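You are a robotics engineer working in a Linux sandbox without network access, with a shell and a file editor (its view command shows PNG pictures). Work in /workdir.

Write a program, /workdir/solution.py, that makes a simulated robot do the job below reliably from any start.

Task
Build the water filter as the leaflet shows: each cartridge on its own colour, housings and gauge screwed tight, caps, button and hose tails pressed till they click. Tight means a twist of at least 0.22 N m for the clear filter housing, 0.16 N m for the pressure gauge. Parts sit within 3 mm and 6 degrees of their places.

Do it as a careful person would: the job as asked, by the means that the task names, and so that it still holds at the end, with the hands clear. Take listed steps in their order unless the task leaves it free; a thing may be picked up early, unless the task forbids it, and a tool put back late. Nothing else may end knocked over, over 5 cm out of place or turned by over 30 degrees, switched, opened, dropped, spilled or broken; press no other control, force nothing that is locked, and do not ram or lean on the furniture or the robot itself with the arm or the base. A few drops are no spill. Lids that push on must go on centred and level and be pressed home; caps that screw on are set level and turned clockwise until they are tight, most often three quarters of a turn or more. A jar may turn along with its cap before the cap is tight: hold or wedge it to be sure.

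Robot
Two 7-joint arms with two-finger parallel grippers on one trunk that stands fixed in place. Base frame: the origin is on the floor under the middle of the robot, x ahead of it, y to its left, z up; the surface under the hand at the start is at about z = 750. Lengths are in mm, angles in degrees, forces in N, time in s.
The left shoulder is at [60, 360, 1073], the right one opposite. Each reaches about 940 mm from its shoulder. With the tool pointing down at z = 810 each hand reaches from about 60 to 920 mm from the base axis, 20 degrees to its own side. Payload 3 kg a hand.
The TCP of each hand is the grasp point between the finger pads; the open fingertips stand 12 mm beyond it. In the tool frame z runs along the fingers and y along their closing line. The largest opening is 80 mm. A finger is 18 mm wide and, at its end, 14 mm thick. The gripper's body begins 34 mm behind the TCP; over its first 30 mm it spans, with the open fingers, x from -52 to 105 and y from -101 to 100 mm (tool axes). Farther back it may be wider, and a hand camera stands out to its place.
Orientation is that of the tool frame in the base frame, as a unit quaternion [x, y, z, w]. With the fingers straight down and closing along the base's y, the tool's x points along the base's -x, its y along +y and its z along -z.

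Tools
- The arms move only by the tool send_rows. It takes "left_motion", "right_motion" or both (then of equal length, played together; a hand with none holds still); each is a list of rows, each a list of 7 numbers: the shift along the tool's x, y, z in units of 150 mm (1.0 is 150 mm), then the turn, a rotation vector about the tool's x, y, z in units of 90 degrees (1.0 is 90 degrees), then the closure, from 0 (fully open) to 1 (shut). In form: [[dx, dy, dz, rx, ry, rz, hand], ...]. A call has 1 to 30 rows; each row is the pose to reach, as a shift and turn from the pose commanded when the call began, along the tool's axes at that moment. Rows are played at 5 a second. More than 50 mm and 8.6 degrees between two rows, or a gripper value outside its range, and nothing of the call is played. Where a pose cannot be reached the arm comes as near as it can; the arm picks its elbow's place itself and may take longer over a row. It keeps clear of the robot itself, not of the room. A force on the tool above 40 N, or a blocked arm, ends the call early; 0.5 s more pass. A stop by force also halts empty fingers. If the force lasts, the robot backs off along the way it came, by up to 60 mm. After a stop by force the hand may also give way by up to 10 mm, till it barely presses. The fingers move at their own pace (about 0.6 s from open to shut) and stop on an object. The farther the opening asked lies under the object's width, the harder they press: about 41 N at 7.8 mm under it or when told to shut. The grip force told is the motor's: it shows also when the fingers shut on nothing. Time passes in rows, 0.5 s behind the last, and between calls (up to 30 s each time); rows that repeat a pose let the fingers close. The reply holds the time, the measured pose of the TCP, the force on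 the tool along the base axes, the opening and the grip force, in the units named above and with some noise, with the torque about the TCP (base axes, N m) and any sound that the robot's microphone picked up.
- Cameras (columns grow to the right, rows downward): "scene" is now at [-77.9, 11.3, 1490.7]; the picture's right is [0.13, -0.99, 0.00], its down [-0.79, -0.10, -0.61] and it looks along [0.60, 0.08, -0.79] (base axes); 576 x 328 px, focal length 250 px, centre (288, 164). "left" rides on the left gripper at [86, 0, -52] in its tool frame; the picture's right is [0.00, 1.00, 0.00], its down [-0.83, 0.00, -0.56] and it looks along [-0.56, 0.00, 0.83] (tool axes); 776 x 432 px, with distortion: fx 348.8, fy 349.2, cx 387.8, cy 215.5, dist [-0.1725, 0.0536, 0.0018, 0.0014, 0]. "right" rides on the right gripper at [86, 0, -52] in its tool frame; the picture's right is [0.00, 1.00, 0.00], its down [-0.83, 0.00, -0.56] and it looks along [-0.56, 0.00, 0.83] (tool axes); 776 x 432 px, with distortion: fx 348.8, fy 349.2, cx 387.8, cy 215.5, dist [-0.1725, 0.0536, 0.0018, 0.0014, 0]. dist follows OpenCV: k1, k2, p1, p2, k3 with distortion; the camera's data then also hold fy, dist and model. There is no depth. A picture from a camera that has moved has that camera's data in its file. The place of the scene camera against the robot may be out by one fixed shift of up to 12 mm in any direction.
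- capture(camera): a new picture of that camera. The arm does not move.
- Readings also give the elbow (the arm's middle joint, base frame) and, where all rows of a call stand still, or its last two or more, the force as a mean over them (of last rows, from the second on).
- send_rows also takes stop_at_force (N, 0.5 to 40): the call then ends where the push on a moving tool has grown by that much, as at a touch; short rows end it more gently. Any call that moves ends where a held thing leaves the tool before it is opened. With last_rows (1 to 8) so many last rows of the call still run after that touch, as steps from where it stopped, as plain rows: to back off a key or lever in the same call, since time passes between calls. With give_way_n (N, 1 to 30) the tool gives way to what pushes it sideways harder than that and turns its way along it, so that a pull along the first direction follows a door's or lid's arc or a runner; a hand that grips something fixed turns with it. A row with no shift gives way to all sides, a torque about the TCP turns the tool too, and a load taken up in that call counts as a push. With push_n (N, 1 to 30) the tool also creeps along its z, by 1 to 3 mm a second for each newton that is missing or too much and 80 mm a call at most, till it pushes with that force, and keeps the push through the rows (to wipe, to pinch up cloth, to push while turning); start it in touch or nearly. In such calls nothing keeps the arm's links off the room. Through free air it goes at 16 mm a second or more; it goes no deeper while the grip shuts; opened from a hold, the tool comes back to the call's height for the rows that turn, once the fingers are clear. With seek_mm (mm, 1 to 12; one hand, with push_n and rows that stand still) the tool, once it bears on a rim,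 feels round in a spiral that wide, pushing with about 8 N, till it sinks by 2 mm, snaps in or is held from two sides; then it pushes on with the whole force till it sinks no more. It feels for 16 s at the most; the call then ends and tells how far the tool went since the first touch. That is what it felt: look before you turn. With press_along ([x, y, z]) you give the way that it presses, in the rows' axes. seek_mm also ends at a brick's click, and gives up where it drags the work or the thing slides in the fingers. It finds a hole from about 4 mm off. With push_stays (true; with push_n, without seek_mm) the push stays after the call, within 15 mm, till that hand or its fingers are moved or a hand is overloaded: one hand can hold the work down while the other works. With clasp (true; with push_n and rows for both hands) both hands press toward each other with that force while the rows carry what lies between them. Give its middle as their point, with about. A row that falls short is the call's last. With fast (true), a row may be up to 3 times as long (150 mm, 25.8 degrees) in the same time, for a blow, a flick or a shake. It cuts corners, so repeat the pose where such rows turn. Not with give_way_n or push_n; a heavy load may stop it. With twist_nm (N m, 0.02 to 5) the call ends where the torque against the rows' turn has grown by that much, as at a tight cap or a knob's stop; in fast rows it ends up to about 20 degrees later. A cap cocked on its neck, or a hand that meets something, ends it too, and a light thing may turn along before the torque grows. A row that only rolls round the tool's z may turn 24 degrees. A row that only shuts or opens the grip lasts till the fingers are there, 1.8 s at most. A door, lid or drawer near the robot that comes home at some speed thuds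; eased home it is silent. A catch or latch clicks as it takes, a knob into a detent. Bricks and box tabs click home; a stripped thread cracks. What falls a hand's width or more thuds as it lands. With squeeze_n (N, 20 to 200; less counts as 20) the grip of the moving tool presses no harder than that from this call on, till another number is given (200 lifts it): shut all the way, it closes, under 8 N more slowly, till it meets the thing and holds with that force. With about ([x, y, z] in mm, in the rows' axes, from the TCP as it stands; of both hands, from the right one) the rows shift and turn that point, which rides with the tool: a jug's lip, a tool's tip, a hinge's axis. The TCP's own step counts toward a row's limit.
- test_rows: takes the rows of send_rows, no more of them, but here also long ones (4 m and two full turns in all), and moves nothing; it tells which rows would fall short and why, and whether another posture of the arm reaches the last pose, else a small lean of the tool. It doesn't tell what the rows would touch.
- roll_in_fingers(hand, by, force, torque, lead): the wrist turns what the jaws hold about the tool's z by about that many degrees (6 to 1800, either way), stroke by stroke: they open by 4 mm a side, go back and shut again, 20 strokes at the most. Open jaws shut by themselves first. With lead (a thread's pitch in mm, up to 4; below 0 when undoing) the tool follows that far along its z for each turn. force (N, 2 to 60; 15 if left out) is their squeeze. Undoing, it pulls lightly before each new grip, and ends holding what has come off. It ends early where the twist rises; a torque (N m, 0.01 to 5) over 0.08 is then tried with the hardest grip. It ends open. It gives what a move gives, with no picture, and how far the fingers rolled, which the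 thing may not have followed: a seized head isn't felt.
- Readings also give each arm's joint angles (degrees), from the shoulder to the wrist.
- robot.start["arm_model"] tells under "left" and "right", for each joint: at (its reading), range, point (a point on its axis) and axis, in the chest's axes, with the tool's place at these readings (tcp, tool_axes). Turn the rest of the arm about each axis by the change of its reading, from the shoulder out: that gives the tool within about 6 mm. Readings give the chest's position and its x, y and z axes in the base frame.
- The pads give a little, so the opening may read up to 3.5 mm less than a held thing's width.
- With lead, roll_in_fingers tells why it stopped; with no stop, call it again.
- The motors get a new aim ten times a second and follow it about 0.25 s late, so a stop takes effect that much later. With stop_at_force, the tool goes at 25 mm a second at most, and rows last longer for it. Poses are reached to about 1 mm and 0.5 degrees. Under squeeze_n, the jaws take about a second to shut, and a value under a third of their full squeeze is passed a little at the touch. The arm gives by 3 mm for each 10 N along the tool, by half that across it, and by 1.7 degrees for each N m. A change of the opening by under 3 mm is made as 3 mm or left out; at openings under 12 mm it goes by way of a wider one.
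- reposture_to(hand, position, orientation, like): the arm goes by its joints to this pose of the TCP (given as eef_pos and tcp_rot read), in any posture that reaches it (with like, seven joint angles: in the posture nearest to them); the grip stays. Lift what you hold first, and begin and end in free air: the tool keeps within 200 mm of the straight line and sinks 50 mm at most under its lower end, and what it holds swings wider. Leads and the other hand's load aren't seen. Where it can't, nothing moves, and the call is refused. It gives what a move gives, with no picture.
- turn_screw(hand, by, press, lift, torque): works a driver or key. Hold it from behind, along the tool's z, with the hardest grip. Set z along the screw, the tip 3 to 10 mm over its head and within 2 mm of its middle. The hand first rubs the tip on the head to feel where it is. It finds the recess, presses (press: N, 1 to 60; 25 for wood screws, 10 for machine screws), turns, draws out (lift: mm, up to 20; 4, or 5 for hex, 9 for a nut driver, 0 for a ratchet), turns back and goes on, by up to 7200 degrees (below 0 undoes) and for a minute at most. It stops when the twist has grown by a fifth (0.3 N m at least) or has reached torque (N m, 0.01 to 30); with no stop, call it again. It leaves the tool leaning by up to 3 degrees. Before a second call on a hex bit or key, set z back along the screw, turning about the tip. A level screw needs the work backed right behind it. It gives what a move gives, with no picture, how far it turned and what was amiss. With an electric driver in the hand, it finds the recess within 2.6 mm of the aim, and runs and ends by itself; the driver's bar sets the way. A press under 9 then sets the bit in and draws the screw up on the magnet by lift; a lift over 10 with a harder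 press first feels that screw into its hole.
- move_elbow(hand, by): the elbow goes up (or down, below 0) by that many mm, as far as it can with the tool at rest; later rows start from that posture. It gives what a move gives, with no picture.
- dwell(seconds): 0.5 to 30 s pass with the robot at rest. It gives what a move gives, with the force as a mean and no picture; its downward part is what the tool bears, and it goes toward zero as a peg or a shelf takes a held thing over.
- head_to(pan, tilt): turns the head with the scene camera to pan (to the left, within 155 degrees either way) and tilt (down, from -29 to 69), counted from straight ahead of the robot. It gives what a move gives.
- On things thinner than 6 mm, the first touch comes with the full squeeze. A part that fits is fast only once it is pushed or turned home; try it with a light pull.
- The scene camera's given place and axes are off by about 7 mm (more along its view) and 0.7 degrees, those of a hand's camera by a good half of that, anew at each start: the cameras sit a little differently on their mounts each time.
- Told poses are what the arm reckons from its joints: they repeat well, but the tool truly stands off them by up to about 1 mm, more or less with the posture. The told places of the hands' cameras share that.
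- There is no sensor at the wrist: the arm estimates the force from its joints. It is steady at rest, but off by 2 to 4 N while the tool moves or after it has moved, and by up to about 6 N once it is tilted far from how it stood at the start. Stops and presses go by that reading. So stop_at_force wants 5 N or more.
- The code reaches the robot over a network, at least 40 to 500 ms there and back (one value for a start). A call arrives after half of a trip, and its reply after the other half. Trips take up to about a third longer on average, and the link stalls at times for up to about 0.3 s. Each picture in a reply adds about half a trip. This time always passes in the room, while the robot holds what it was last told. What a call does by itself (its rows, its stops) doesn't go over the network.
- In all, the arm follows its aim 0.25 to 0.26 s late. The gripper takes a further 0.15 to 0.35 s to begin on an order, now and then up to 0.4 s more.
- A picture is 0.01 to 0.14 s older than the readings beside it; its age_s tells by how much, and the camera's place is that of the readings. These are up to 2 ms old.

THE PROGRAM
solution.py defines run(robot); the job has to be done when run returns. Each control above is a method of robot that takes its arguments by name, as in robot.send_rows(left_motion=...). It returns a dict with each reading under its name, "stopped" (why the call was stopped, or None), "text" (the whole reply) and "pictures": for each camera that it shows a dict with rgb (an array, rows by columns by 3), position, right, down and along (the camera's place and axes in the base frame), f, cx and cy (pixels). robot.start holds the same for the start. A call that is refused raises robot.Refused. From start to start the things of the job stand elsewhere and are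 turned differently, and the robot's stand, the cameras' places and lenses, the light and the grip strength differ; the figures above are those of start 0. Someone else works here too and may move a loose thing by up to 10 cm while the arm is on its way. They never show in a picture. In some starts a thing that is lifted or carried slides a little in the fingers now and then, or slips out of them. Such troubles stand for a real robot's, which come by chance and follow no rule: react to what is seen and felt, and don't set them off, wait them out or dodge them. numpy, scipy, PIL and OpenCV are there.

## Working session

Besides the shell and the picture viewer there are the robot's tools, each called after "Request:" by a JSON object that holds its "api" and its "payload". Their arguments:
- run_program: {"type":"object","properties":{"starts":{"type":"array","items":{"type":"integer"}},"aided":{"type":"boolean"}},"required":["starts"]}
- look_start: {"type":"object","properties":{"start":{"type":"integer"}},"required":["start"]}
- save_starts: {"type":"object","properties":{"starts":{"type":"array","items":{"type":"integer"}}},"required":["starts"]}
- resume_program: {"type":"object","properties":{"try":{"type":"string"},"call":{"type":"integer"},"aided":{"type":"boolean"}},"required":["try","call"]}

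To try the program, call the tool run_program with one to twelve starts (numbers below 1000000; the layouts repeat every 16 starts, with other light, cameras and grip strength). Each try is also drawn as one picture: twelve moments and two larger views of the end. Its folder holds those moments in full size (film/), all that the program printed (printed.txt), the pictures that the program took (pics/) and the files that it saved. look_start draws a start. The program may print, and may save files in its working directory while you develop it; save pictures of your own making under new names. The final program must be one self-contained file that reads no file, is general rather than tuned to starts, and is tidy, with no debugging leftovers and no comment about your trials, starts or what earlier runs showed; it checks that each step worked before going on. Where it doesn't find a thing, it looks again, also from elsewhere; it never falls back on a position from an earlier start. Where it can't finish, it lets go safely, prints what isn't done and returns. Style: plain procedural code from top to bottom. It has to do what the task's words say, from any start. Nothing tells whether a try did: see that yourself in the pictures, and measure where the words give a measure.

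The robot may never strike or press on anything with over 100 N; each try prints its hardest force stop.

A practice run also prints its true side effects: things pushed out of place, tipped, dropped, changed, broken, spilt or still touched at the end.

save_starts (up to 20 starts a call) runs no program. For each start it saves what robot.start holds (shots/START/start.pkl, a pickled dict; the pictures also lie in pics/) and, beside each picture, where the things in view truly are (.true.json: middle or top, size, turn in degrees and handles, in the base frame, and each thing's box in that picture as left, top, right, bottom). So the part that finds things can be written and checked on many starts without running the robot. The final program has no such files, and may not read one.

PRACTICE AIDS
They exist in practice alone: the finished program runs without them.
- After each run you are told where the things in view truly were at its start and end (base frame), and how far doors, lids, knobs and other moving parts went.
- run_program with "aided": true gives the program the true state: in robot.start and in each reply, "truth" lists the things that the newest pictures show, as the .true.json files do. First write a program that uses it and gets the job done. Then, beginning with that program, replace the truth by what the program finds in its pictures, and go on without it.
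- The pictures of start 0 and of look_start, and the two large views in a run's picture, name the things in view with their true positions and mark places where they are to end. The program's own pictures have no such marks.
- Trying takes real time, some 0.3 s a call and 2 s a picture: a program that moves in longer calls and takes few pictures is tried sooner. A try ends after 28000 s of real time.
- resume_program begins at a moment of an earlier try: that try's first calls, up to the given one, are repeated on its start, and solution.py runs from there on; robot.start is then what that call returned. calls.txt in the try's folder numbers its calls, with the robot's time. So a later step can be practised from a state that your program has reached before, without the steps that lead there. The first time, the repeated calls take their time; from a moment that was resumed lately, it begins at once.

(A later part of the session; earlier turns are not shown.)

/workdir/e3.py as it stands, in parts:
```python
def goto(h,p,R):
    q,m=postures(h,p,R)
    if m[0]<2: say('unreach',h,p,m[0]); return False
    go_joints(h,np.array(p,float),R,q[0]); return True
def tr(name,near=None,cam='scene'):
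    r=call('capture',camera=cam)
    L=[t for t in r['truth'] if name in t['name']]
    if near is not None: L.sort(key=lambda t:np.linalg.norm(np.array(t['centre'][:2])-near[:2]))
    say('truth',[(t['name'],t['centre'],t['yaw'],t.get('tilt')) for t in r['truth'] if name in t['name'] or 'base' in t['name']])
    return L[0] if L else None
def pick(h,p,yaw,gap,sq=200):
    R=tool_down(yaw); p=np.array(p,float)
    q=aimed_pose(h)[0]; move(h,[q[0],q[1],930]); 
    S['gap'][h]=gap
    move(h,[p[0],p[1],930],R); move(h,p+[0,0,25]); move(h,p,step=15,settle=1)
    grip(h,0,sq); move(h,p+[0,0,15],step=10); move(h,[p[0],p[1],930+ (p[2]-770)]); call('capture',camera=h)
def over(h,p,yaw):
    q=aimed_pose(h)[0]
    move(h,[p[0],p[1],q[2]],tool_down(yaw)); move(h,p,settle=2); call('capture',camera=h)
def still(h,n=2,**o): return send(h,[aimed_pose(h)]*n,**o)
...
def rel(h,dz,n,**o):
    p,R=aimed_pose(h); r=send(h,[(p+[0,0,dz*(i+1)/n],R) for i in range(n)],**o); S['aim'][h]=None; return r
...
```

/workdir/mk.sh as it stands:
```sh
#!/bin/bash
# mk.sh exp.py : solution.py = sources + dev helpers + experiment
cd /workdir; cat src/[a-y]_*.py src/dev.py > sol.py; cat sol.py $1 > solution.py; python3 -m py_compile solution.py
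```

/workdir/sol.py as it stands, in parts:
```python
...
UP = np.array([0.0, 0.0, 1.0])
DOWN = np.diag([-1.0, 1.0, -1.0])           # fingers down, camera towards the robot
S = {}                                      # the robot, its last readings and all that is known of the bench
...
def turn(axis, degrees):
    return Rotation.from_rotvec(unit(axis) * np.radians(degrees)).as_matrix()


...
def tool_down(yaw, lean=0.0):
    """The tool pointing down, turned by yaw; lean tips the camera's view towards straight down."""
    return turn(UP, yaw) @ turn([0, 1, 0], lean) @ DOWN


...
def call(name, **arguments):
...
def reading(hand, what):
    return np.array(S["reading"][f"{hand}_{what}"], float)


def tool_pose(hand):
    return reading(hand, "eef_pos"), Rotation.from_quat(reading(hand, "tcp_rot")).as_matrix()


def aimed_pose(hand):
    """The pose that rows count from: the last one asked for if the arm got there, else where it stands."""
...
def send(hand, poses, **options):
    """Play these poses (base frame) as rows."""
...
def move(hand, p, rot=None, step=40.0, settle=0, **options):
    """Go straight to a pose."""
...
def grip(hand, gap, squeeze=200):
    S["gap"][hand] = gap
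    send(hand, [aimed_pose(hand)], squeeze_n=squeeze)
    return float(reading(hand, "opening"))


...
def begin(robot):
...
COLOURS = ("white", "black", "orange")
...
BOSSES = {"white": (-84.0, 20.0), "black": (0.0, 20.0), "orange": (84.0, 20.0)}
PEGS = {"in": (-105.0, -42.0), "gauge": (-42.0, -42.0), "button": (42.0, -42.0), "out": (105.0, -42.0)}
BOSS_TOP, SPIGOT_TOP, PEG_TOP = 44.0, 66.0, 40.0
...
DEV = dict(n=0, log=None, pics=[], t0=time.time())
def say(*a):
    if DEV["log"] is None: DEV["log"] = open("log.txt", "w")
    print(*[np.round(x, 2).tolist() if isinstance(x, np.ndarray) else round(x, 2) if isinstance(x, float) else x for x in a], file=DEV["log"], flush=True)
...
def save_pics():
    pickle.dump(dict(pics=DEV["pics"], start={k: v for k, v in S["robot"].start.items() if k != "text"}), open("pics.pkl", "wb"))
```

Request:
{"api": "run_program", "payload": {"starts": [2,18,34,50,66,82], "aided": true}}

```text
start 2: the program ran to its end; ended at 73 s after 41 calls; force stops 0; side effects: none; picture: runs/012_start2/film.png
truly, at the start (base frame, mm): blue filter base middle [525.0, 12.0, 790.0], turned -91.0 degrees; red sealing ring middle [390.0, -296.0, 772.0], turned -91.0 degrees; white sediment cartridge middle [539.0, 351.0, 810.0], turned -83.0 degrees; red sealing ring middle [482.0, -297.0, 772.0], turned -91.0 degrees; black carbon cartridge middle [653.0, 174.0, 803.0], turned 50.0 degrees; red sealing ring middle [574.0, -298.0, 772.0], turned -91.0 degrees; orange resin cartridge middle [540.0, 202.0, 810.0], turned 25.0 degrees; brass hose tail middle [358.0, 280.0, 766.0], turned 53.0 degrees; brass hose tail middle [417.0, -134.0, 766.0], turned 47.0 degrees; pressure gauge middle [414.0, -57.0, 772.0], turned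 -146.0 degrees; green end cap middle [336.0, -21.0, 763.0], turned 94.0 degrees; green end cap middle [443.0, -177.0, 764.0], turned 54.0 degrees; green end cap middle [660.0, -205.0, 757.0], turned -16.0 degrees; clear filter housing middle [362.0, 72.0, 784.0], turned 55.0 degrees; clear filter housing middle [455.0, 357.0, 784.0], turned -17.0 degrees; clear filter housing middle [580.0, 422.0, 782.0], turned 143.0 degrees
truly, at the end (base frame, mm): blue filter base middle [525.0, 12.0, 790.0], turned -91.0 degrees; white sediment cartridge middle [539.0, 351.0, 810.0], turned -83.0 degrees; black carbon cartridge middle [653.0, 174.0, 803.0], turned 50.0 degrees; orange resin cartridge middle [540.0, 202.0, 810.0], turned 25.0 degrees; green end cap middle [660.0, -205.0, 757.0], turned -16.0 degrees; clear filter housing middle [455.0, 357.0, 784.0], turned -17.0 degrees; clear filter housing middle [580.0, 422.0, 782.0], turned 145.0 degrees

start 18: the program ran to its end; ended at 61 s after 40 calls; force stops 0; side effects: none; picture: runs/012_start18/film.png
truly, at the start (base frame, mm): blue filter base middle [525.0, 12.0, 790.0], turned -91.0 degrees; red sealing ring middle [390.0, -296.0, 772.0], turned -91.0 degrees; white sediment cartridge middle [539.0, 351.0, 810.0], turned -83.0 degrees; red sealing ring middle [482.0, -297.0, 772.0], turned -91.0 degrees; black carbon cartridge middle [653.0, 174.0, 803.0], turned 50.0 degrees; red sealing ring middle [574.0, -298.0, 772.0], turned -91.0 degrees; orange resin cartridge middle [540.0, 202.0, 810.0], turned 25.0 degrees; brass hose tail middle [358.0, 280.0, 766.0], turned 53.0 degrees; brass hose tail middle [417.0, -134.0, 766.0], turned 47.0 degrees; pressure gauge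 middle [414.0, -57.0, 772.0], turned -146.0 degrees; green end cap middle [336.0, -21.0, 763.0], turned 94.0 degrees; green end cap middle [443.0, -177.0, 764.0], turned 54.0 degrees; green end cap middle [660.0, -205.0, 757.0], turned -16.0 degrees; clear filter housing middle [362.0, 72.0, 784.0], turned 55.0 degrees; clear filter housing middle [455.0, 357.0, 784.0], turned -17.0 degrees; clear filter housing middle [580.0, 422.0, 782.0], turned 143.0 degrees
truly, at the end (base frame, mm): blue filter base middle [524.0, 14.0, 790.0], turned -91.0 degrees; white sediment cartridge middle [538.0, 352.0, 810.0], turned -80.0 degrees; black carbon cartridge middle [653.0, 174.0, 803.0], turned 50.0 degrees; orange resin cartridge middle [539.0, 203.0, 810.0], turned 25.0 degrees; clear filter housing middle [455.0, 358.0, 784.0], turned -17.0 degrees; clear filter housing middle [578.0, 423.0, 782.0], turned 159.0 degrees

start 34: the program ran to its end; ended at 57 s after 38 calls; force stops 0; side effects: none; picture: runs/012_start34/film.png
truly, at the start (base frame, mm): blue filter base middle [525.0, 12.0, 790.0], turned -91.0 degrees; red sealing ring middle [390.0, -297.0, 772.0], turned -91.0 degrees; white sediment cartridge middle [540.0, 351.0, 810.0], turned -83.0 degrees; red sealing ring middle [482.0, -298.0, 772.0], turned -91.0 degrees; black carbon cartridge middle [653.0, 174.0, 803.0], turned 50.0 degrees; red sealing ring middle [574.0, -298.0, 772.0], turned -91.0 degrees; orange resin cartridge middle [540.0, 202.0, 810.0], turned 25.0 degrees; brass hose tail middle [359.0, 280.0, 766.0], turned 53.0 degrees; brass hose tail middle [417.0, -134.0, 766.0], turned 47.0 degrees; yellow air vent button middle [431.0, 170.0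, 766.0], turned 169.0 degrees; pressure gauge middle [414.0, -57.0, 772.0], turned -146.0 degrees; green end cap middle [336.0, -21.0, 763.0], turned 94.0 degrees; green end cap middle [443.0, -177.0, 764.0], turned 54.0 degrees; green end cap middle [660.0, -206.0, 757.0], turned -16.0 degrees; clear filter housing middle [362.0, 72.0, 784.0], turned 55.0 degrees; clear filter housing middle [455.0, 357.0, 784.0], turned -17.0 degrees
truly, at the end (base frame, mm): blue filter base middle [525.0, 12.0, 790.0], turned -91.0 degrees; white sediment cartridge middle [540.0, 351.0, 810.0], turned -83.0 degrees; black carbon cartridge middle [653.0, 174.0, 803.0], turned 50.0 degrees; red sealing ring middle [574.0, -299.0, 772.0], turned -91.0 degrees; orange resin cartridge middle [540.0, 202.0, 810.0], turned 25.0 degrees; yellow air vent button middle [431.0, 170.0, 766.0], turned 169.0 degrees; green end cap middle [443.0, -177.0, 764.0], turned 54.0 degrees; green end cap middle [660.0, -206.0, 757.0], turned -16.0 degrees; clear filter housing middle [362.0, 72.0, 784.0], turned 55.0 degrees; clear filter housing middle [455.0, 357.0, 784.0], turned -17.0 degrees; clear filter housing middle [580.0, 422.0, 782.0], turned 143.0 degrees

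start 50: the program ran to its end; ended at 78 s after 49 calls; force stops 1, the hardest at 40 N; side effects: none; picture: runs/012_start50/film.png
truly, at the start (base frame, mm): blue filter base middle [525.0, 12.0, 790.0], turned -91.0 degrees; red sealing ring middle [390.0, -296.0, 772.0], turned -91.0 degrees; white sediment cartridge middle [539.0, 351.0, 810.0], turned -83.0 degrees; red sealing ring middle [482.0, -297.0, 772.0], turned -91.0 degrees; black carbon cartridge middle [653.0, 174.0, 803.0], turned 50.0 degrees; red sealing ring middle [574.0, -298.0, 772.0], turned -91.0 degrees; orange resin cartridge middle [540.0, 202.0, 810.0], turned 25.0 degrees; brass hose tail middle [358.0, 280.0, 766.0], turned 53.0 degrees; brass hose tail middle [417.0, -134.0, 766.0], turned 47.0 degrees; yellow air vent button middle [431.0, 170.0, 766.0], turned 169.0 degrees; pressure gauge middle [414.0, -57.0, 772.0], turned -146.0 degrees; green end cap middle [336.0, -21.0, 763.0], turned 94.0 degrees; green end cap middle [443.0, -177.0, 764.0], turned 54.0 degrees; green end cap middle [660.0, -205.0, 757.0], turned -16.0 degrees; clear filter housing middle [362.0, 72.0, 784.0], turned 55.0 degrees; clear filter housing middle [455.0, 357.0, 784.0], turned -17.0 degrees
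truly, at the end (base frame, mm): blue filter base middle [525.0, 12.0, 790.0], turned -91.0 degrees; white sediment cartridge middle [539.0, 351.0, 810.0], turned -83.0 degrees; black carbon cartridge middle [653.0, 174.0, 803.0], turned 50.0 degrees; red sealing ring middle [575.0, -298.0, 772.0], turned -94.0 degrees; orange resin cartridge middle [540.0, 202.0, 810.0], turned 25.0 degrees; brass hose tail middle [358.0, 280.0, 766.0], turned 53.0 degrees; brass hose tail middle [417.0, -134.0, 766.0], turned 47.0 degrees; yellow air vent button middle [431.0, 170.0, 766.0], turned 169.0 degrees; pressure gauge middle [414.0, -57.0, 772.0], turned -146.0 degrees; green end cap middle [443.0, -177.0, 764.0], turned 54.0 degrees; green end cap middle [660.0, -205.0, 757.0], turned -16.0 degrees; clear filter housing middle [362.0, 72.0, 784.0], turned 55.0 degrees; clear filter housing middle [455.0, 357.0, 784.0], turned -17.0 degrees; clear filter housing middle [580.0, 422.0, 782.0], turned 147.0 degrees

start 66: the program ran to its end; ended at 68 s after 49 calls; force stops 0; side effects: none; picture: runs/012_start66/film.png
truly, at the start (base frame, mm): blue filter base middle [525.0, 12.0, 790.0], turned -91.0 degrees; red sealing ring middle [390.0, -296.0, 772.0], turned -91.0 degrees; white sediment cartridge middle [539.0, 351.0, 810.0], turned -83.0 degrees; red sealing ring middle [482.0, -297.0, 772.0], turned -91.0 degrees; black carbon cartridge middle [653.0, 174.0, 803.0], turned 50.0 degrees; red sealing ring middle [574.0, -298.0, 772.0], turned -91.0 degrees; orange resin cartridge middle [540.0, 202.0, 810.0], turned 25.0 degrees; brass hose tail middle [358.0, 280.0, 766.0], turned 53.0 degrees; brass hose tail middle [417.0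, -134.0, 766.0], turned 47.0 degrees; pressure gauge middle [414.0, -57.0, 772.0], turned -146.0 degrees; green end cap middle [336.0, -21.0, 763.0], turned 94.0 degrees; green end cap middle [443.0, -177.0, 764.0], turned 54.0 degrees; green end cap middle [660.0, -205.0, 757.0], turned -16.0 degrees; clear filter housing middle [362.0, 72.0, 784.0], turned 55.0 degrees; clear filter housing middle [455.0, 357.0, 784.0], turned -17.0 degrees; clear filter housing middle [580.0, 422.0, 782.0], turned 143.0 degrees
truly, at the end (base frame, mm): blue filter base middle [525.0, 12.0, 790.0], turned -91.0 degrees; white sediment cartridge middle [539.0, 351.0, 810.0], turned -83.0 degrees; black carbon cartridge middle [653.0, 174.0, 803.0], turned 50.0 degrees; orange resin cartridge middle [540.0, 202.0, 810.0], turned 25.0 degrees; clear filter housing middle [455.0, 357.0, 784.0], turned -17.0 degrees; clear filter housing middle [580.0, 422.0, 782.0], turned 146.0 degrees

start 82: the program ran to its end; ended at 71 s after 53 calls; force stops 1, the hardest at 40 N; side effects: none; picture: runs/012_start82/film.png
truly, at the start (base frame, mm): blue filter base middle [525.0, 12.0, 790.0], turned -91.0 degrees; red sealing ring middle [390.0, -296.0, 772.0], turned -91.0 degrees; white sediment cartridge middle [539.0, 351.0, 810.0], turned -83.0 degrees; red sealing ring middle [482.0, -297.0, 772.0], turned -91.0 degrees; black carbon cartridge middle [653.0, 174.0, 803.0], turned 50.0 degrees; red sealing ring middle [574.0, -298.0, 772.0], turned -91.0 degrees; orange resin cartridge middle [540.0, 202.0, 810.0], turned 25.0 degrees; brass hose tail middle [358.0, 280.0, 766.0], turned 53.0 degrees; brass hose tail middle [417.0, -134.0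, 766.0], turned 47.0 degrees; yellow air vent button middle [431.0, 170.0, 766.0], turned 169.0 degrees; pressure gauge middle [414.0, -57.0, 772.0], turned -146.0 degrees; green end cap middle [336.0, -21.0, 763.0], turned 94.0 degrees; green end cap middle [443.0, -177.0, 764.0], turned 54.0 degrees; green end cap middle [660.0, -205.0, 757.0], turned -16.0 degrees; clear filter housing middle [362.0, 72.0, 784.0], turned 55.0 degrees; clear filter housing middle [455.0, 357.0, 784.0], turned -17.0 degrees
truly, at the end (base frame, mm): blue filter base middle [524.0, 12.0, 790.0], turned -91.0 degrees; white sediment cartridge middle [539.0, 351.0, 810.0], turned -82.0 degrees; black carbon cartridge middle [653.0, 174.0, 803.0], turned 50.0 degrees; red sealing ring middle [572.0, -298.0, 772.0], turned -91.0 degrees; orange resin cartridge middle [540.0, 202.0, 810.0], turned 25.0 degrees; brass hose tail middle [358.0, 281.0, 766.0], turned 58.0 degrees; brass hose tail middle [416.0, -133.0, 766.0], turned 50.0 degrees; yellow air vent button middle [430.0, 171.0, 766.0], turned 169.0 degrees; pressure gauge middle [413.0, -56.0, 772.0], turned -146.0 degrees; green end cap middle [442.0, -177.0, 764.0], turned 54.0 degrees; green end cap middle [660.0, -205.0, 757.0], turned -16.0 degrees; clear filter housing middle [361.0, 73.0, 784.0], turned 55.0 degrees; clear filter housing middle [455.0, 357.0, 784.0], turned -17.0 degrees; clear filter housing middle [579.0, 423.0, 782.0], turned 152.0 degrees
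```

```bash
cd /workdir && for s in 2 18 34 50 66 82; do grep RES runs/012_start$s/log.txt; done | sed 's/\.0//g'
```

```text
RES ('fast', 774, 53.5) 774.1 (774.2, 54.9, 9.9) (808, 52.4, 1.3) (820.1, 52.1, 0) ([389, -296, 772], 0) (820, 52.1, 0.1) ([389, -296, 772], 0)
RES ('fast', 774, 52) 774.2 (774.4, 54.9, 16.3) (807.9, 50.4, 0.6) (819.5, 53.2, 0) ([481, -297, 772], 0) (819.6, 53.2, 0.1) ([481, -297, 772], 0)
RES ('fast', 778, 50) 778.3 (778.1, 54.6, 34.1) (820.3, 49.8, 0) (820.1, 49.8, 0) ([573, -299, 772], 0) (820.1, 49.8, 0.1) ([573, -299, 772], 0)
RES ('fast', 778, 54.5) 778.4 (778.4, 55.4, 4.4) (820.1, 54, 0.1) (820.1, 54, 0) ([390, -296, 772], 0) (820, 54, 0.1) ([390, -296, 772], 0)
RES ('fast', 778, 45) 777.8 (777.9, 54.5, 34.3) (819.5, 45, 0.1) (819.6, 45, 0.1) ([482, -298, 772], 0) (819.6, 45, 0.1) ([482, -298, 772], 0)
RES ('fast', 774, 0) 774.6 (774.4, 54.3, 36.2) (820.7, 30.8, 1.5) ([575, -290, 773], 7) (819.8, 0, 26.4) ([575, -290, 772], 15)
RES ('wall', 785.5, 19.5) 785.1 (786.2, 5.3, 19.6) (819.3, 5.3, 19) ([390, -302, 806], 2) (819.4, 5.3, 18.9) ([390, -302, 806], 2)
RES ('wall', 785, 22) 785 (785, 5.4, 19.5) (820.2, 5.4, 19.3) ([482, -300, 807], 0) (820.2, 5.4, 19.4) ([483, -300, 807], 0)
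RES ('wall', 785, 24) 784.5 (784.6, 5.3, 18.9) (820.1, 5.4, 19) ([574, -299, 807], 0) (820, 5.4, 18.9) ([574, -299, 807], 0)
RES ('tip', 782.5, 0, 786) 782.5 (782.6, 54.2, 41.1) (787, 24.2, 41.1) (786.9, 24.2, 40.7) ([390, -296, 775], 0) (820, 24.2, 41.3) ([390, -296, 808], 0) (819.8, 24.2, 41.5) ([389, -296, 808], 0)
RES ('tip', 782.5, 46, 786) 782.6 (782.6, 54.4, 33.1) (786.4, 46.7, 2) (786.6, 46.7, 1.7) ([482, -294, 772], 3) (820.1, 46.2, 0) ([482, -293, 772], 5) (819.9, 46.2, 0.1) ([482, -293, 772], 5)
RES ('tip', 781, 36, 786) 781 (781, 54.2, 41.1) (784.8, 36.5, 1.5) (784.8, 36.5, 1.8) ([574, -298, 775], 0) (818.1, 36, 0.1) ([575, -298, 772], 0) (817.9, 36, 0.1) ([575, -298, 772], 0)
RES ('tip', 779, 0, 786) 779.2 (779.2, 54.5, 43.8) (785.4, 24.4, 44) (785.6, 24.4, 43.6) ([394, -296, 775], 0) (820.2, 24.4, 43.3) ([394, -296, 810], 0) (820.1, 24.4, 43.7) ([394, -296, 810], 0)
RES ('tip', 779, 46, 786) 779.3 (779.3, 54.5, 39.4) (786.1, 44.9, 0.1) (786, 44.9, 0.8) ([482, -297, 774], 0) (820, 44.9, 0.1) ([482, -298, 772], 0) (820, 44.9, 0) ([482, -298, 772], 0)
RES ('tip', 779, 36, 785.5) 778.6 (778.6, 54.5, 44) (785.3, 36, 0.8) (785.3, 36, 0.7) ([578, -298, 775], 0) (819.9, 36, 1.3) ([578, -298, 810], 0) (820, 36, 0.6) ([578, -298, 810], 0)
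RES ('tip', 776, 46, 786) 776.2 (776.2, 54.3, 35.7) (786.5, 45.6, 2) (786.4, 45.6, 2.2) ([390, -296, 774], 2) (820.3, 45, 0) ([390, -295, 772], 0) (820, 45, 0.1) ([390, -295, 772], 0)
RES ('tip', 776, 0, 786) 776.1 (776.3, 54.3, 43.3) (785.2, 24.3, 42.5) (785.2, 24.3, 42.2) ([475, -297, 775], 0) (819.2, 24.3, 42.5) ([474, -297, 809], 0) (819.1, 24.3, 43.1) ([475, -297, 809], 0)
RES ('tip', 776, 50, 786) 775.4 (775.7, 54.3, 32.6) (783.5, 40.5, 0.8) (783.6, 54.3, 28.6) ([572, -298, 772], 1) (796.8, 47.7, 0.1) (819.5, 50.7, 0) ([572, -298, 772], 0) (819.7, 50.7, 0.1) ([572, -298, 772], 0)
```

```bash
cd /workdir
cat e2h.py > e3.py; cat >> e3.py <<'E'
def stroke(h,p,a,b,**o):
    n=int(abs(a-b)/20)+1; z=aimed_pose(h)[0][2]
    r=send(h,[(np.array([p[0],p[1],z]),tool_down(a+(b-a)*(i+1)/n)) for i in range(n)],**o); return r
def yaw_of(h):
    R=tool_pose(h)[1]; return float(np.degrees(np.arctan2(-R[1,0],-R[0,0])))
def screw(h,name,a,b,wide,limits,push):
    p=tool_pose(h)[0]; limits=list(limits)
    for i in range(22):
        r=stroke(h,p,yaw_of(h),b,twist_nm=limits[0],push_n=push); say('yaw',yaw_of(h))
        if r['stopped']:
            still(h,3); tr(name,cam=h); limits.pop(0)
        grip(h,wide)
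        if not limits: break
        S['aim'][h]=None
        stroke(h,p,yaw_of(h),a); grip(h,0)
    tr(name,cam=h)
def run(robot):
    begin(robot); h='right'; T=robot.start['truth']; DEV['tq']=1; k=int(os.getcwd().split('start')[-1])//16
    b=[t for t in T if 'base' in t['name']][0]; Rb=turn(UP,b['yaw']); pb=np.array(b['centre'])-[0,0,33.]
    at=lambda xy,z: pb+Rb@[xy[0],xy[1],z]
    rings=[t['centre'] for t in T if 'ring' in t['name']]
    goto('left',[300,520,1120],DOWN); goto(h,[445,-200,900],DOWN)
    if k==0:
      for c,col,dz in zip(rings,COLOURS,(1,3,6)):
        x,y=c[:2]; y-=24; S['gap'][h]=20
        move(h,[x,y,880],DOWN); move(h,[x,y,795]); move(h,[x,y,785],step=5,settle=1); grip(h,0,20); move(h,[x,y,795],step=5); move(h,[x,y,880])
        over(h,at(BOSSES[col],90)-[0,25.5,0],0)
        move(h,at(BOSSES[col],46+13.5+dz)-[0,25.5,0],step=5,settle=1,stop_at_force=6); call('capture',camera=h)
        grip(h,10); call('capture',camera=h); rel(h,60,3); tr('ring',cam=h)
      goto(h,[300,-520,1120],DOWN); h='left'; goto(h,[500,300,1050],DOWN)
      S['gap'][h]=60; move(h,[495,288,960],tool_down(0)); move(h,[495,288,907],step=20,settle=1); grip(h,0); move(h,[495,288,1000])
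      over(h,at(BOSSES['black'],70+150),60)
      rel(h,-40,10,stop_at_force=6); tr('housing',cam=h)
      screw(h,'housing',60,-90,50,(.25,.35,.5,.8,1.2),8)
    else:
      pick(h,[377,111,783],-90,60); over(h,at(PEGS['gauge'],PEG_TOP+26+3),40)
      rel(h,-16,8,stop_at_force=6); tr('gauge',cam=h)
      screw(h,'gauge',40,-40,50,(.2,.3,.45,.7,1.2),8)
    rel(h,60,3); tr('base',cam=h); save_pics()
E
./mk.sh e3.py
```

```text
(no output)
```

Request:
{"api": "run_program", "payload": {"starts": [9,25], "aided": true}}

```text
start 9: the program crashed; ended at 89 s after 65 calls; force stops 0; side effects: none; picture: runs/013_start9/film.png
truly, at the start (base frame, mm): blue filter base middle [530.0, 110.0, 790.0], turned -90.0 degrees; red sealing ring middle [398.0, -200.0, 772.0], turned -90.0 degrees; white sediment cartridge middle [398.0, 203.0, 810.0], turned -95.0 degrees; red sealing ring middle [490.0, -200.0, 772.0], turned -90.0 degrees; black carbon cartridge middle [616.0, 292.0, 810.0], turned 164.0 degrees; red sealing ring middle [582.0, -200.0, 772.0], turned -90.0 degrees; orange resin cartridge middle [422.0, 277.0, 810.0], turned -17.0 degrees; brass hose tail middle [377.0, 252.0, 766.0], turned -57.0 degrees; brass hose tail middle [388.0, -40.0, 766.0], turned -135.0 degrees; yellow air vent button middle [352.0, 175.0, 766.0], turned -31.0 degrees; pressure gauge middle [377.0, 111.0, 772.0], turned -34.0 degrees; green end cap middle [335.0, -53.0, 761.0], turned -160.0 degrees; green end cap middle [432.0, -62.0, 764.0], turned -78.0 degrees; green end cap middle [609.0, -89.0, 764.0], turned 135.0 degrees; clear filter housing middle [401.0, 400.0, 785.0], turned 79.0 degrees; clear filter housing middle [495.0, 288.0, 833.0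], turned 86.0 degrees
truly, at the end (base frame, mm): blue filter base middle [530.0, 110.0, 790.0], turned -90.0 degrees; red sealing ring middle [552.0, 196.0, 790.0], turned -92.0 degrees; white sediment cartridge middle [398.0, 203.0, 810.0], turned -95.0 degrees; red sealing ring middle [492.0, -200.0, 772.0], turned -93.0 degrees; black carbon cartridge middle [616.0, 292.0, 810.0], turned 164.0 degrees; red sealing ring middle [582.0, -200.0, 772.0], turned -90.0 degrees; orange resin cartridge middle [422.0, 277.0, 810.0], turned -17.0 degrees; brass hose tail middle [377.0, 252.0, 766.0], turned -57.0 degrees; brass hose tail middle [388.0, -40.0, 766.0], turned -135.0 degrees; yellow air vent button middle [352.0, 175.0, 766.0], turned -31.0 degrees; pressure gauge middle [377.0, 111.0, 772.0], turned -34.0 degrees; green end cap middle [335.0, -53.0, 761.0], turned -160.0 degrees; green end cap middle [432.0, -62.0, 764.0], turned -78.0 degrees; green end cap middle [609.0, -89.0, 764.0], turned 135.0 degrees; clear filter housing middle [401.0, 400.0, 785.0], turned 79.0 degrees; clear filter housing middle [551.0, 110.0, 876.0], turned -88.0 degrees
Traceback (most recent call last):
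  File "solution.py", line 126, in call
    reply = getattr(S["robot"], name)(**arguments)
Refused: row 1 steps farther than a row can; nothing moved

During handling of the above exception, another exception occurred:

Traceback (most recent call last):
  File "solution.py", line 547, in run
    screw(h,'housing',60,-90,50,(.25,.35,.5,.8,1.2),8)
    ~~~~~^^^^^^^^^^^^^^^^^^^^^^^^^^^^^^^^^^^^^^^^^^^^^
  File "solution.py", line 528, in screw
    stroke(h,p,yaw_of(h),a); grip(h,0)
    ~~~~~~^^^^^^^^^^^^^^^^^
  File "solution.py", line 516, in stroke
    r=send(h,[(np.array([p[0],p[1],z]),tool_down(a+(b-a)*(i+1)/n)) for i in range(n)],**o); return r
  File "solution.py", line 157, in send
    reply = call("send_rows", **{hand + "_motion": rows}, **options)
  File "solution.py", line 128, in call
    raise Trouble(f"{name} was refused: {refusal}")
<run_path>.Trouble: send_rows was refused: row 1 steps farther than a row can; nothing moved

start 25: the program crashed; ended at 48 s after 24 calls; force stops 1, the hardest at 46 N; side effects: filter base is still touched; picture: runs/013_start25/film.png
truly, at the start (base frame, mm): blue filter base middle [530.0, 110.0, 790.0], turned -90.0 degrees; red sealing ring middle [398.0, -200.0, 772.0], turned -90.0 degrees; white sediment cartridge middle [398.0, 203.0, 810.0], turned -95.0 degrees; red sealing ring middle [490.0, -200.0, 772.0], turned -90.0 degrees; black carbon cartridge middle [616.0, 292.0, 810.0], turned 164.0 degrees; red sealing ring middle [582.0, -200.0, 772.0], turned -90.0 degrees; orange resin cartridge middle [422.0, 277.0, 810.0], turned -17.0 degrees; brass hose tail middle [377.0, 252.0, 766.0], turned -57.0 degrees; brass hose tail middle [388.0, -40.0, 766.0], turned -135.0 degrees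; yellow air vent button middle [352.0, 175.0, 766.0], turned -31.0 degrees; pressure gauge middle [377.0, 111.0, 772.0], turned -34.0 degrees; green end cap middle [335.0, -53.0, 761.0], turned -160.0 degrees; green end cap middle [432.0, -62.0, 764.0], turned -78.0 degrees; green end cap middle [609.0, -89.0, 764.0], turned 135.0 degrees; clear filter housing middle [401.0, 400.0, 785.0], turned 79.0 degrees; clear filter housing middle [495.0, 288.0, 833.0], turned 86.0 degrees
truly, at the end (base frame, mm): blue filter base middle [530.0, 110.0, 790.0], turned -90.0 degrees; white sediment cartridge middle [385.0, 151.0, 794.0], turned -68.0 degrees; black carbon cartridge middle [616.0, 292.0, 810.0], turned 164.0 degrees; orange resin cartridge middle [422.0, 277.0, 810.0], turned -17.0 degrees; brass hose tail middle [377.0, 252.0, 766.0], turned -57.0 degrees; brass hose tail middle [388.0, -40.0, 766.0], turned -135.0 degrees; yellow air vent button middle [352.0, 175.0, 766.0], turned -31.0 degrees; pressure gauge middle [378.0, 111.0, 772.0], turned -31.0 degrees; green end cap middle [335.0, -53.0, 761.0], turned -160.0 degrees; green end cap middle [609.0, -89.0, 764.0], turned 135.0 degrees; clear filter housing middle [401.0, 400.0, 785.0], turned 79.0 degrees; clear filter housing middle [495.0, 288.0, 833.0], turned 86.0 degrees; clear filter housing middle [620.0, 390.0, 784.0], turned 63.0 degrees; filter parts board middle [490.0, 110.0, 761.0], turned -90.0 degrees; water filter leaflet middle [812.0, 124.0, 883.0], turned -90.0 degrees
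Traceback (most recent call last):
  File "solution.py", line 126, in call
    reply = getattr(S["robot"], name)(**arguments)
Refused: row 1 steps farther than a row can; nothing moved

During handling of the above exception, another exception occurred:

Traceback (most recent call last):
  File "solution.py", line 551, in run
    screw(h,'gauge',40,-40,50,(.2,.3,.45,.7,1.2),8)
    ~~~~~^^^^^^^^^^^^^^^^^^^^^^^^^^^^^^^^^^^^^^^^^^
  File "solution.py", line 522, in screw
    r=stroke(h,p,yaw_of(h),b,twist_nm=limits[0],push_n=push); say('yaw',yaw_of(h))
  File "solution.py", line 516, in stroke
    r=send(h,[(np.array([p[0],p[1],z]),tool_down(a+(b-a)*(i+1)/n)) for i in range(n)],**o); return r
  File "solution.py", line 157, in send
    reply = call("send_rows", **{hand + "_motion": rows}, **options)
  File "solution.py", line 128, in call
    raise Trouble(f"{name} was refused: {refusal}")
<run_path>.Trouble: send_rows was refused: row 1 steps farther than a row can; nothing moved
```

```bash
cd /workdir && for s in 9 25; do echo == $s; cut -c1-300 runs/013_start$s/log.txt | grep -v "^#[0-9]* capture" | grep -E "truth|push|STOP|roll|stop_at|heard|yaw" | sed "s/('blue filter base'/(base/;s/red sealing //g;s/\.0\b//g;s/send_r//;s/'twist_nm'/tw/;s/'push_n'/p/;s/clear filter //g" | tr '\n' '|' | sed 's/|yaw/ yaw/g' | tr '|' '\n'| cut -c1-230; done
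```

```text
== 9
#12  t=18.9 rt=21 {'stop_at_force': 6} R [550, 168.7, 817.4] F[0.9, 0.3, -0.8] T[0.06, 0.14, 0] o5.3/17.6 q7=47.3 
truth [(base, [530, 110, 790], -90, 0), ('ring', [552, 196, 790], -92, 0), ('ring', [490, -200, 772], -90, 0), ('ring', [582, -200, 772], -90, 0)]
#27  t=37.3 rt=42 {'stop_at_force': 6} R [552.1, 84.2, 819] F[1, 0.5, 0.4] T[-0.01, 0.11, 0.02] o0/0.9 q7=41.6 
truth [(base, [530, 110, 790], -90, 0), ('ring', [552, 196, 790], -92, 0), ('ring', [492, -200, 772], -93, 0), ('ring', [582, -200, 772], -90, 0)]
#42  t=55 rt=61 {'stop_at_force': 6} R [549.9, 0.9, 824] F[0, -0.2, 0.6] T[0.01, -0.02, 0.14] o0/6.5 q7=35.1 
truth [(base, [530, 110, 790], -90, 0), ('ring', [552, 196, 790], -92, 0), ('ring', [492, -200, 772], -93, 0), ('ring', [582, -200, 772], -90, 0)]
#57  t=74 rt=83 {'stop_at_force': 6} L [551.2, 110, 950.8] F[1.1, -1.4, 1.7] T[0.12, 0.18, -0.09] o37.2/28.5 q7=88.6 STOP stopped in row 9 (left hand): F changed by as much as was asked; cp now lies on the row's line, as far along
truth [(base, [530, 110, 790], -90, 0), ('housing', [401, 400, 785], 79, 90), ('housing', [551, 110, 877], 145, 0)]
#59  t=77.4 rt=91 {tw: 0.25, p: 8} L [551.3, 110.8, 949.4] F[0.4, 0.4, 7.4] T[0.1, 0.03, -0.15] o37.2/29.2 q7=-57.6  yaw -89.59
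#63  t=87.1 rt=106 {tw: 0.25, p: 8} L [551.5, 112.1, 947.8] F[0.8, 5.6, 8.4] T[0.28, -0.18, 0.02] o37.2/29.2 q7=-58.3  yaw -89.68
== 25
#7  t=15.2 rt=17 {'squeeze_n': 200} R [379.7, 114.1, 800.2] F[1, 0.3, 0.2] T[-0.13, 0.2, 0.21] o14.3/3.2 q7=106.3 STOP stopped in row 1 (right hand): F passed its limit at 46 N; cp is now the measured one
#14  t=29.2 rt=31 {'stop_at_force': 6} R [487.6, 152.5, 810.7] F[0.7, -0.7, 0] T[0.03, 0.13, 0.13] o0/30.4 q7=-10.9 
truth [(base, [530, 110, 790], -90, 0), ('pressure gauge', [378, 111, 772], -31, 0)]
#16  t=32.3 rt=37 {tw: 0.2, p: 8} R [487.3, 152.2, 809.4] F[-2.2, -2.9, 8.6] T[-0.08, 0.35, 0.12] o0/30 q7=64.1  yaw -39.99
#20  t=41.3 rt=50 {tw: 0.2, p: 8} R [488.7, 151.4, 804.7] F[-0.3, -4, 6.9] T[0, 0.21, 0.09] o7.1/39.1 q7=65.6  yaw -40.6
```

```bash
cd /workdir && grep -E "^#(4|5|6|7|8|19|20|21|22|23|34|35|36|37|38|59|60|61|62|63|64) " runs/013_start9/log.txt | cut -c1-200; grep -h -E "^#[0-9]+ .*(stop_at|squeeze)" runs/012_start34/log.txt | cut -c1-150;  python3 - <<'E'
import cv2,numpy as np,glob
F=sorted(glob.glob('runs/013_start9/pics/*right.png'))[1:5]+sorted(glob.glob('runs/013_start9/pics/*left.png'))[-2:]
ims=[cv2.resize(cv2.imread(f)[::-1,::-1][0:300,170:610].copy(),None,fx=1.4,fy=1.4,interpolation=cv2.INTER_CUBIC) for f in F]
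cv2.imwrite('v/a.png',np.vstack([np.hstack(ims[i:i+3]) for i in (0,3)]))
E
```

```text
#4 send_r t=6.9 rt=6  R [398.3, -223.6, 795.0] F[0.4, 0.3, 1.1] T[0.05, 0.03, -0.02] o20.2/0.0 q7=16.3 
#5 send_r t=8.3 rt=7  R [397.7, -223.6, 785.3] F[0.2, 0.3, 0.6] T[0.08, -0.09, -0.1] o20.2/0.0 q7=15.4 
#6 send_r t=10.4 rt=10 {'squeeze_n': 20} R [397.7, -223.7, 785.2] F[0.4, -0.1, 0.6] T[0.06, -0.13, -0.06] o5.3/17.0 q7=15.5 
#7 send_r t=11.6 rt=12  R [397.3, -224.0, 794.6] F[0.9, -0.4, -0.5] T[0.02, -0.03, 0.02] o5.3/17.5 q7=16.5 
#8 send_r t=12.9 rt=14  R [397.6, -223.9, 880.2] F[0.1, 0.5, -1.6] T[-0.1, -0.02, -0.1] o5.3/16.9 q7=24.1 
#19 send_r t=25.6 rt=31  R [491.4, -223.9, 796.3] F[0.1, -1.3, 1.3] T[0.12, 0.05, -0.08] o20.4/0.0 q7=13.9 
#20 send_r t=26.9 rt=32  R [491.9, -224.0, 786.4] F[0.4, -0.4, -0.9] T[0.02, -0.03, 0.03] o20.4/0.1 q7=13.6 
#21 send_r t=28.3 rt=34 {'squeeze_n': 20} R [491.7, -224.0, 786.9] F[0.2, -0.9, 2.1] T[0.02, 0.07, 0.01] o0.0/1.2 q7=13.2 
#22 send_r t=29.3 rt=35  R [489.8, -223.8, 794.3] F[1.1, -1.3, -1.2] T[0.14, 0.07, -0.1] o0.0/0.9 q7=13.6 
#23 send_r t=30.4 rt=36  R [490.3, -223.9, 878.9] F[0.5, -0.2, -1.6] T[0.04, -0.02, -0.15] o0.0/1.2 q7=16.8 
#34 send_r t=44.9 rt=50  R [581.8, -224.0, 795.9] F[0.8, -0.7, 0.5] T[0.23, 0.09, 0.16] o19.9/0.0 q7=10.7 
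#35 send_r t=46.2 rt=51  R [581.7, -223.9, 785.8] F[0.7, -0.2, 0.9] T[-0.02, 0.01, -0.04] o19.9/0.1 q7=10.6 
#36 send_r t=47.8 rt=53 {'squeeze_n': 20} R [581.7, -224.4, 787.1] F[0.5, -0.7, 3.2] T[-0.01, 0.05, -0.03] o0.0/7.0 q7=10.6 
#37 send_r t=49.0 rt=55  R [581.0, -223.5, 796.0] F[0.1, -0.6, -0.7] T[0.19, -0.12, -0.15] o0.0/7.2 q7=10.9 
#38 send_r t=50.2 rt=56  R [581.3, -224.2, 881.1] F[0.9, 0.6, 1.6] T[0.08, -0.03, -0.05] o0.0/7.1 q7=12.7 
#59 send_r t=77.4 rt=91 {'twist_nm': 0.25, 'push_n': 8} L [551.3, 110.8, 949.4] F[0.4, 0.4, 7.4] T[0.1, 0.03, -0.15] o37.2/29.2 q7=-57.6 
#60 send_r t=79.4 rt=93 {'squeeze_n': 200} L [551.3, 110.9, 949.3] F[0.0, -1.5, -1.1] T[0.08, -0.1, -0.11] o50.1/0.0 q7=-57.6 
#61 send_r t=82.2 rt=98  L [550.7, 108.9, 946.6] F[2.7, 0.6, 3.1] T[-0.06, 0.08, -0.1] o50.1/1.2 q7=89.1 
#62 send_r t=83.8 rt=101 {'squeeze_n': 200} L [550.1, 108.5, 949.0] F[1.5, 0.4, 8.3] T[0.09, 0.25, -0.17] o37.2/29.2 q7=89.2 
#63 send_r t=87.1 rt=106 {'twist_nm': 0.25, 'push_n': 8} L [551.5, 112.1, 947.8] F[0.8, 5.6, 8.4] T[0.28, -0.18, 0.02] o37.2/29.2 q7=-58.3 
#64 send_r t=88.9 rt=109 {'squeeze_n': 200} L [551.3, 112.1, 947.8] F[1.4, -0.7, 2.0] T[0.2, 0.06, 0.03] o50.4/0.1 q7=-58.4 
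#5 send_r t=8.0 rt=5 {'stop_at_force': 6} R [390.3, -277.5, 785.1] F[0.1, -0.2, 0.4] o19.6/0.0 q7=15.8 
#6 send_r t=10.3 rt=7 {'squeeze_n': 20} R [390.2, -276.0, 786.2] F[-2.0, 5.4, 3.2] o5.3/19.6 q7=14.8 
#12 send_r t=16.9 rt=15 {'squeeze_n': 200} R [390.4, -277.5, 794.7] F[0.6, 0.5, 0.4] o69.7/0.0 q7=14.8 
#16 send_r t=22.6 rt=19 {'stop_at_force': 6} R [482.1, -276.0, 785.0] F[0.0, 0.5, 0.7] o20.1/0.1 q7=12.1 
#17 send_r t=24.9 rt=21 {'squeeze_n': 20} R [481.9, -275.7, 785.0] F[0.0, 0.5, 0.6] o5.4/19.5 q7=12.0 
#23 send_r t=31.7 rt=32 {'squeeze_n': 200} R [482.2, -275.4, 795.0] F[1.2, 0.0, 0.9] o70.1/0.1 q7=11.9 
#27 send_r t=37.6 rt=35 {'stop_at_force': 6} R [574.5, -274.5, 784.5] F[0.2, -0.1, 1.1] o20.0/0.0 q7=10.5 STOP stopped in row 5 (right hand): F change
#28 send_r t=39.7 rt=37 {'squeeze_n': 20} R [574.4, -274.4, 784.6] F[0.1, -0.1, 0.9] o5.3/18.9 q7=10.5 
#34 send_r t=46.5 rt=45 {'squeeze_n': 200} R [573.4, -274.4, 795.2] F[0.6, -0.5, 1.2] o70.1/0.0 q7=10.4 
```

View /workdir/v/a.png

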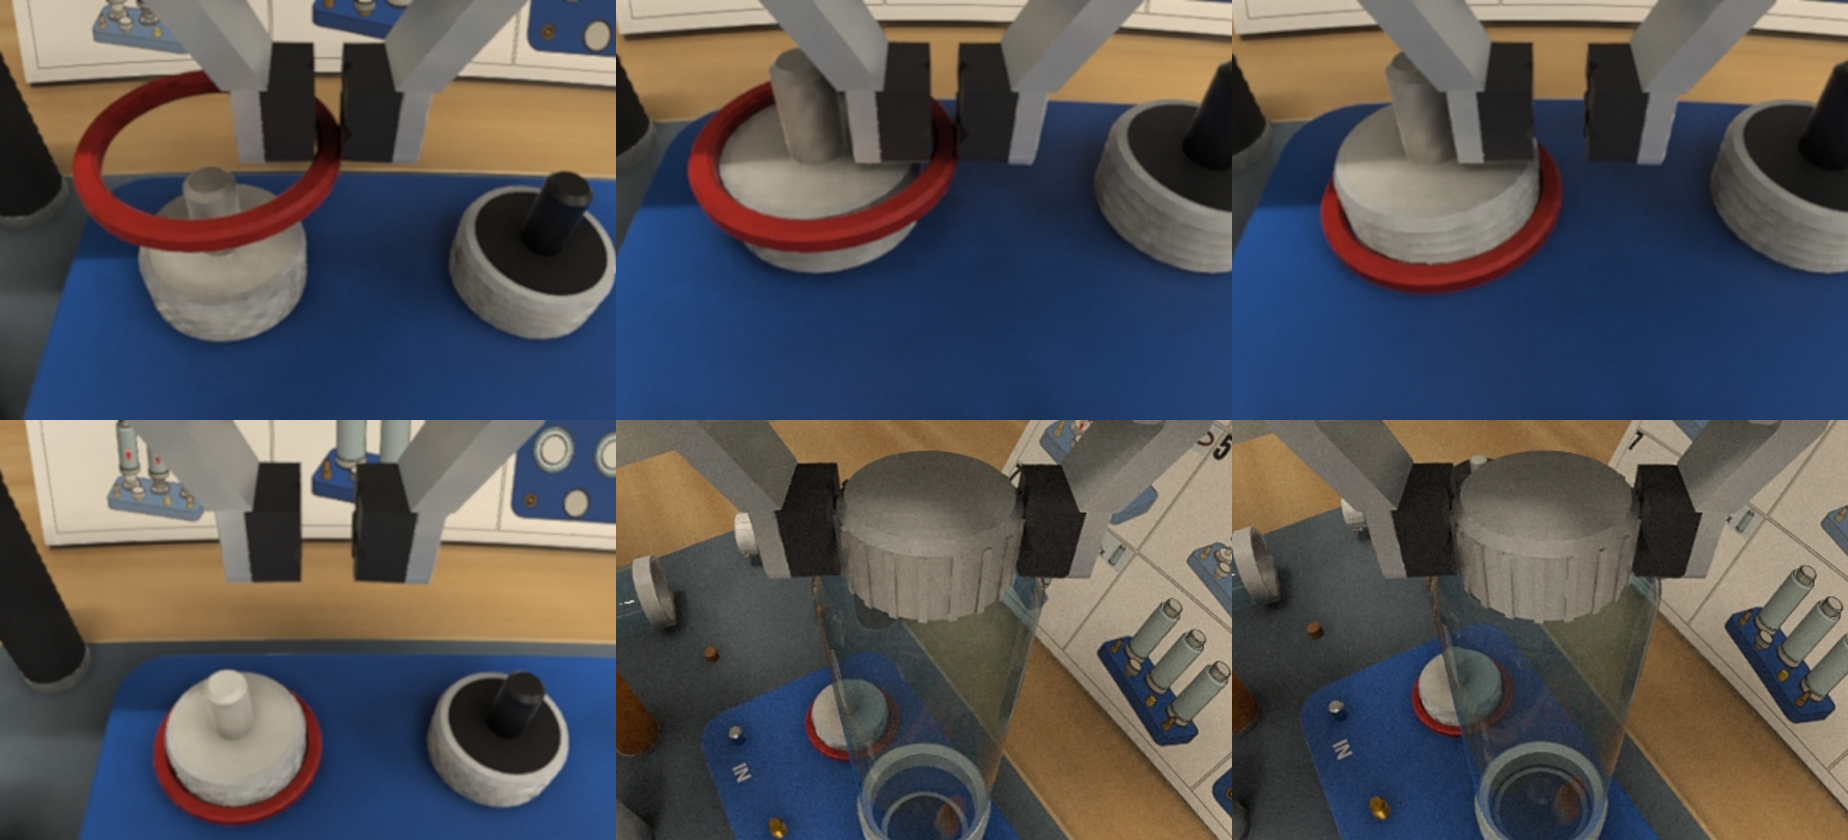

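```bash
cd /workdir
cat e2h.py > e3.py; cat >> e3.py <<'E'
def roll(h,deg,dz=0,**o):
    n=int(abs(deg)/23)+1; c=1-S['gap'][h]/80
    r=call('send_rows',**{h+'_motion':[[0,0,dz/150*min(1,(i+1)/2),0,0,deg*(i+1)/n/90,c] for i in range(n)]},**o); S['aim'][h]=None; return r
def yaw_of(h):
    R=tool_pose(h)[1]; return float(np.degrees(np.arctan2(-R[1,0],-R[0,0])))
def screw(h,name,span,wide,limits,push):
    limits=list(limits); tot=0
    for i in range(25):
        a=yaw_of(h); r=roll(h,span,twist_nm=limits[0],push_n=push); went=(a-yaw_of(h)+10)%360-10; tot+=went
        say('RES',limits[0],round(went),round(tot),reading(h,'eef_pos'),reading(h,'force'),reading(h,'ft_torque')[2],'STOP' if r['stopped'] else '',[l for l in r['text'].split('\n') if 'heard' in l])
        if r['stopped'] or tot>2000:
            still(h,3); say('RES still',reading(h,'ft_torque')[2]); limits.pop(0)
        grip(h,wide); say('RES open',reading(h,'ft_torque')[2]) if r['stopped'] else 0
        if r['stopped']: tr(name,cam=h)
        if not limits: break
        roll(h,-went,-0.3*push); grip(h,0)
    tr(name,cam=h)
def run(robot):
    begin(robot); h='right'; T=robot.start['truth']; DEV['tq']=1; k=int(os.getcwd().split('start')[-1])%16
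    b=[t for t in T if 'base' in t['name']][0]; Rb=turn(UP,b['yaw']); pb=np.array(b['centre'])-[0,0,33.]
    at=lambda xy,z: pb+Rb@[xy[0],xy[1],z]
    rings=[t['centre'] for t in T if 'ring' in t['name']]
    goto('left',[300,520,1120],DOWN); goto(h,[445,-200,900],DOWN)
    if k==9:
      for c,col,dz in zip(rings,COLOURS[1:],(1,3,6)):
        x,y=c[:2]; y-=24; S['gap'][h]=14
        move(h,[x,y,880],DOWN); move(h,[x,y,795]); move(h,[x,y,783.5],step=5,settle=1); grip(h,0,20); move(h,[x,y,795],step=5); move(h,[x,y,880])
        over(h,at(BOSSES[col],90)-[0,25.5,0],0)
        move(h,at(BOSSES[col],46+13.5+dz)-[0,25.5,0],step=5,settle=1,stop_at_force=6)
        grip(h,10); move(h,aimed_pose(h)[0]+[0,0,60]); tr('ring',cam=h)
      goto(h,[300,-520,1120],DOWN); h='left'; goto(h,[500,300,1050],DOWN)
      S['gap'][h]=60; move(h,[495,288,960],tool_down(0)); move(h,[495,288,908],step=20,settle=1); grip(h,0); move(h,[495,288,1000])
      over(h,at(BOSSES['black'],70+150),60)
      rel(h,-40,10,stop_at_force=6); tr('housing',cam=h)
      screw(h,'housing',150,50,(.25,.35,.5,.8,1.2),8)
    else:
      pick(h,[380,-151,783],0,60); over(h,at(PEGS['gauge'],PEG_TOP+26+3),40)
      rel(h,-16,8,stop_at_force=6); tr('gauge',cam=h)
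      screw(h,'gauge',120,50,(.2,.3,.45,.7,1.2),8)
    rel(h,60,3); tr('base',cam=h); save_pics(); call('head_to',pan=150,tilt=-20)
E
./mk.sh e3.py
```

```text
(no output)
```

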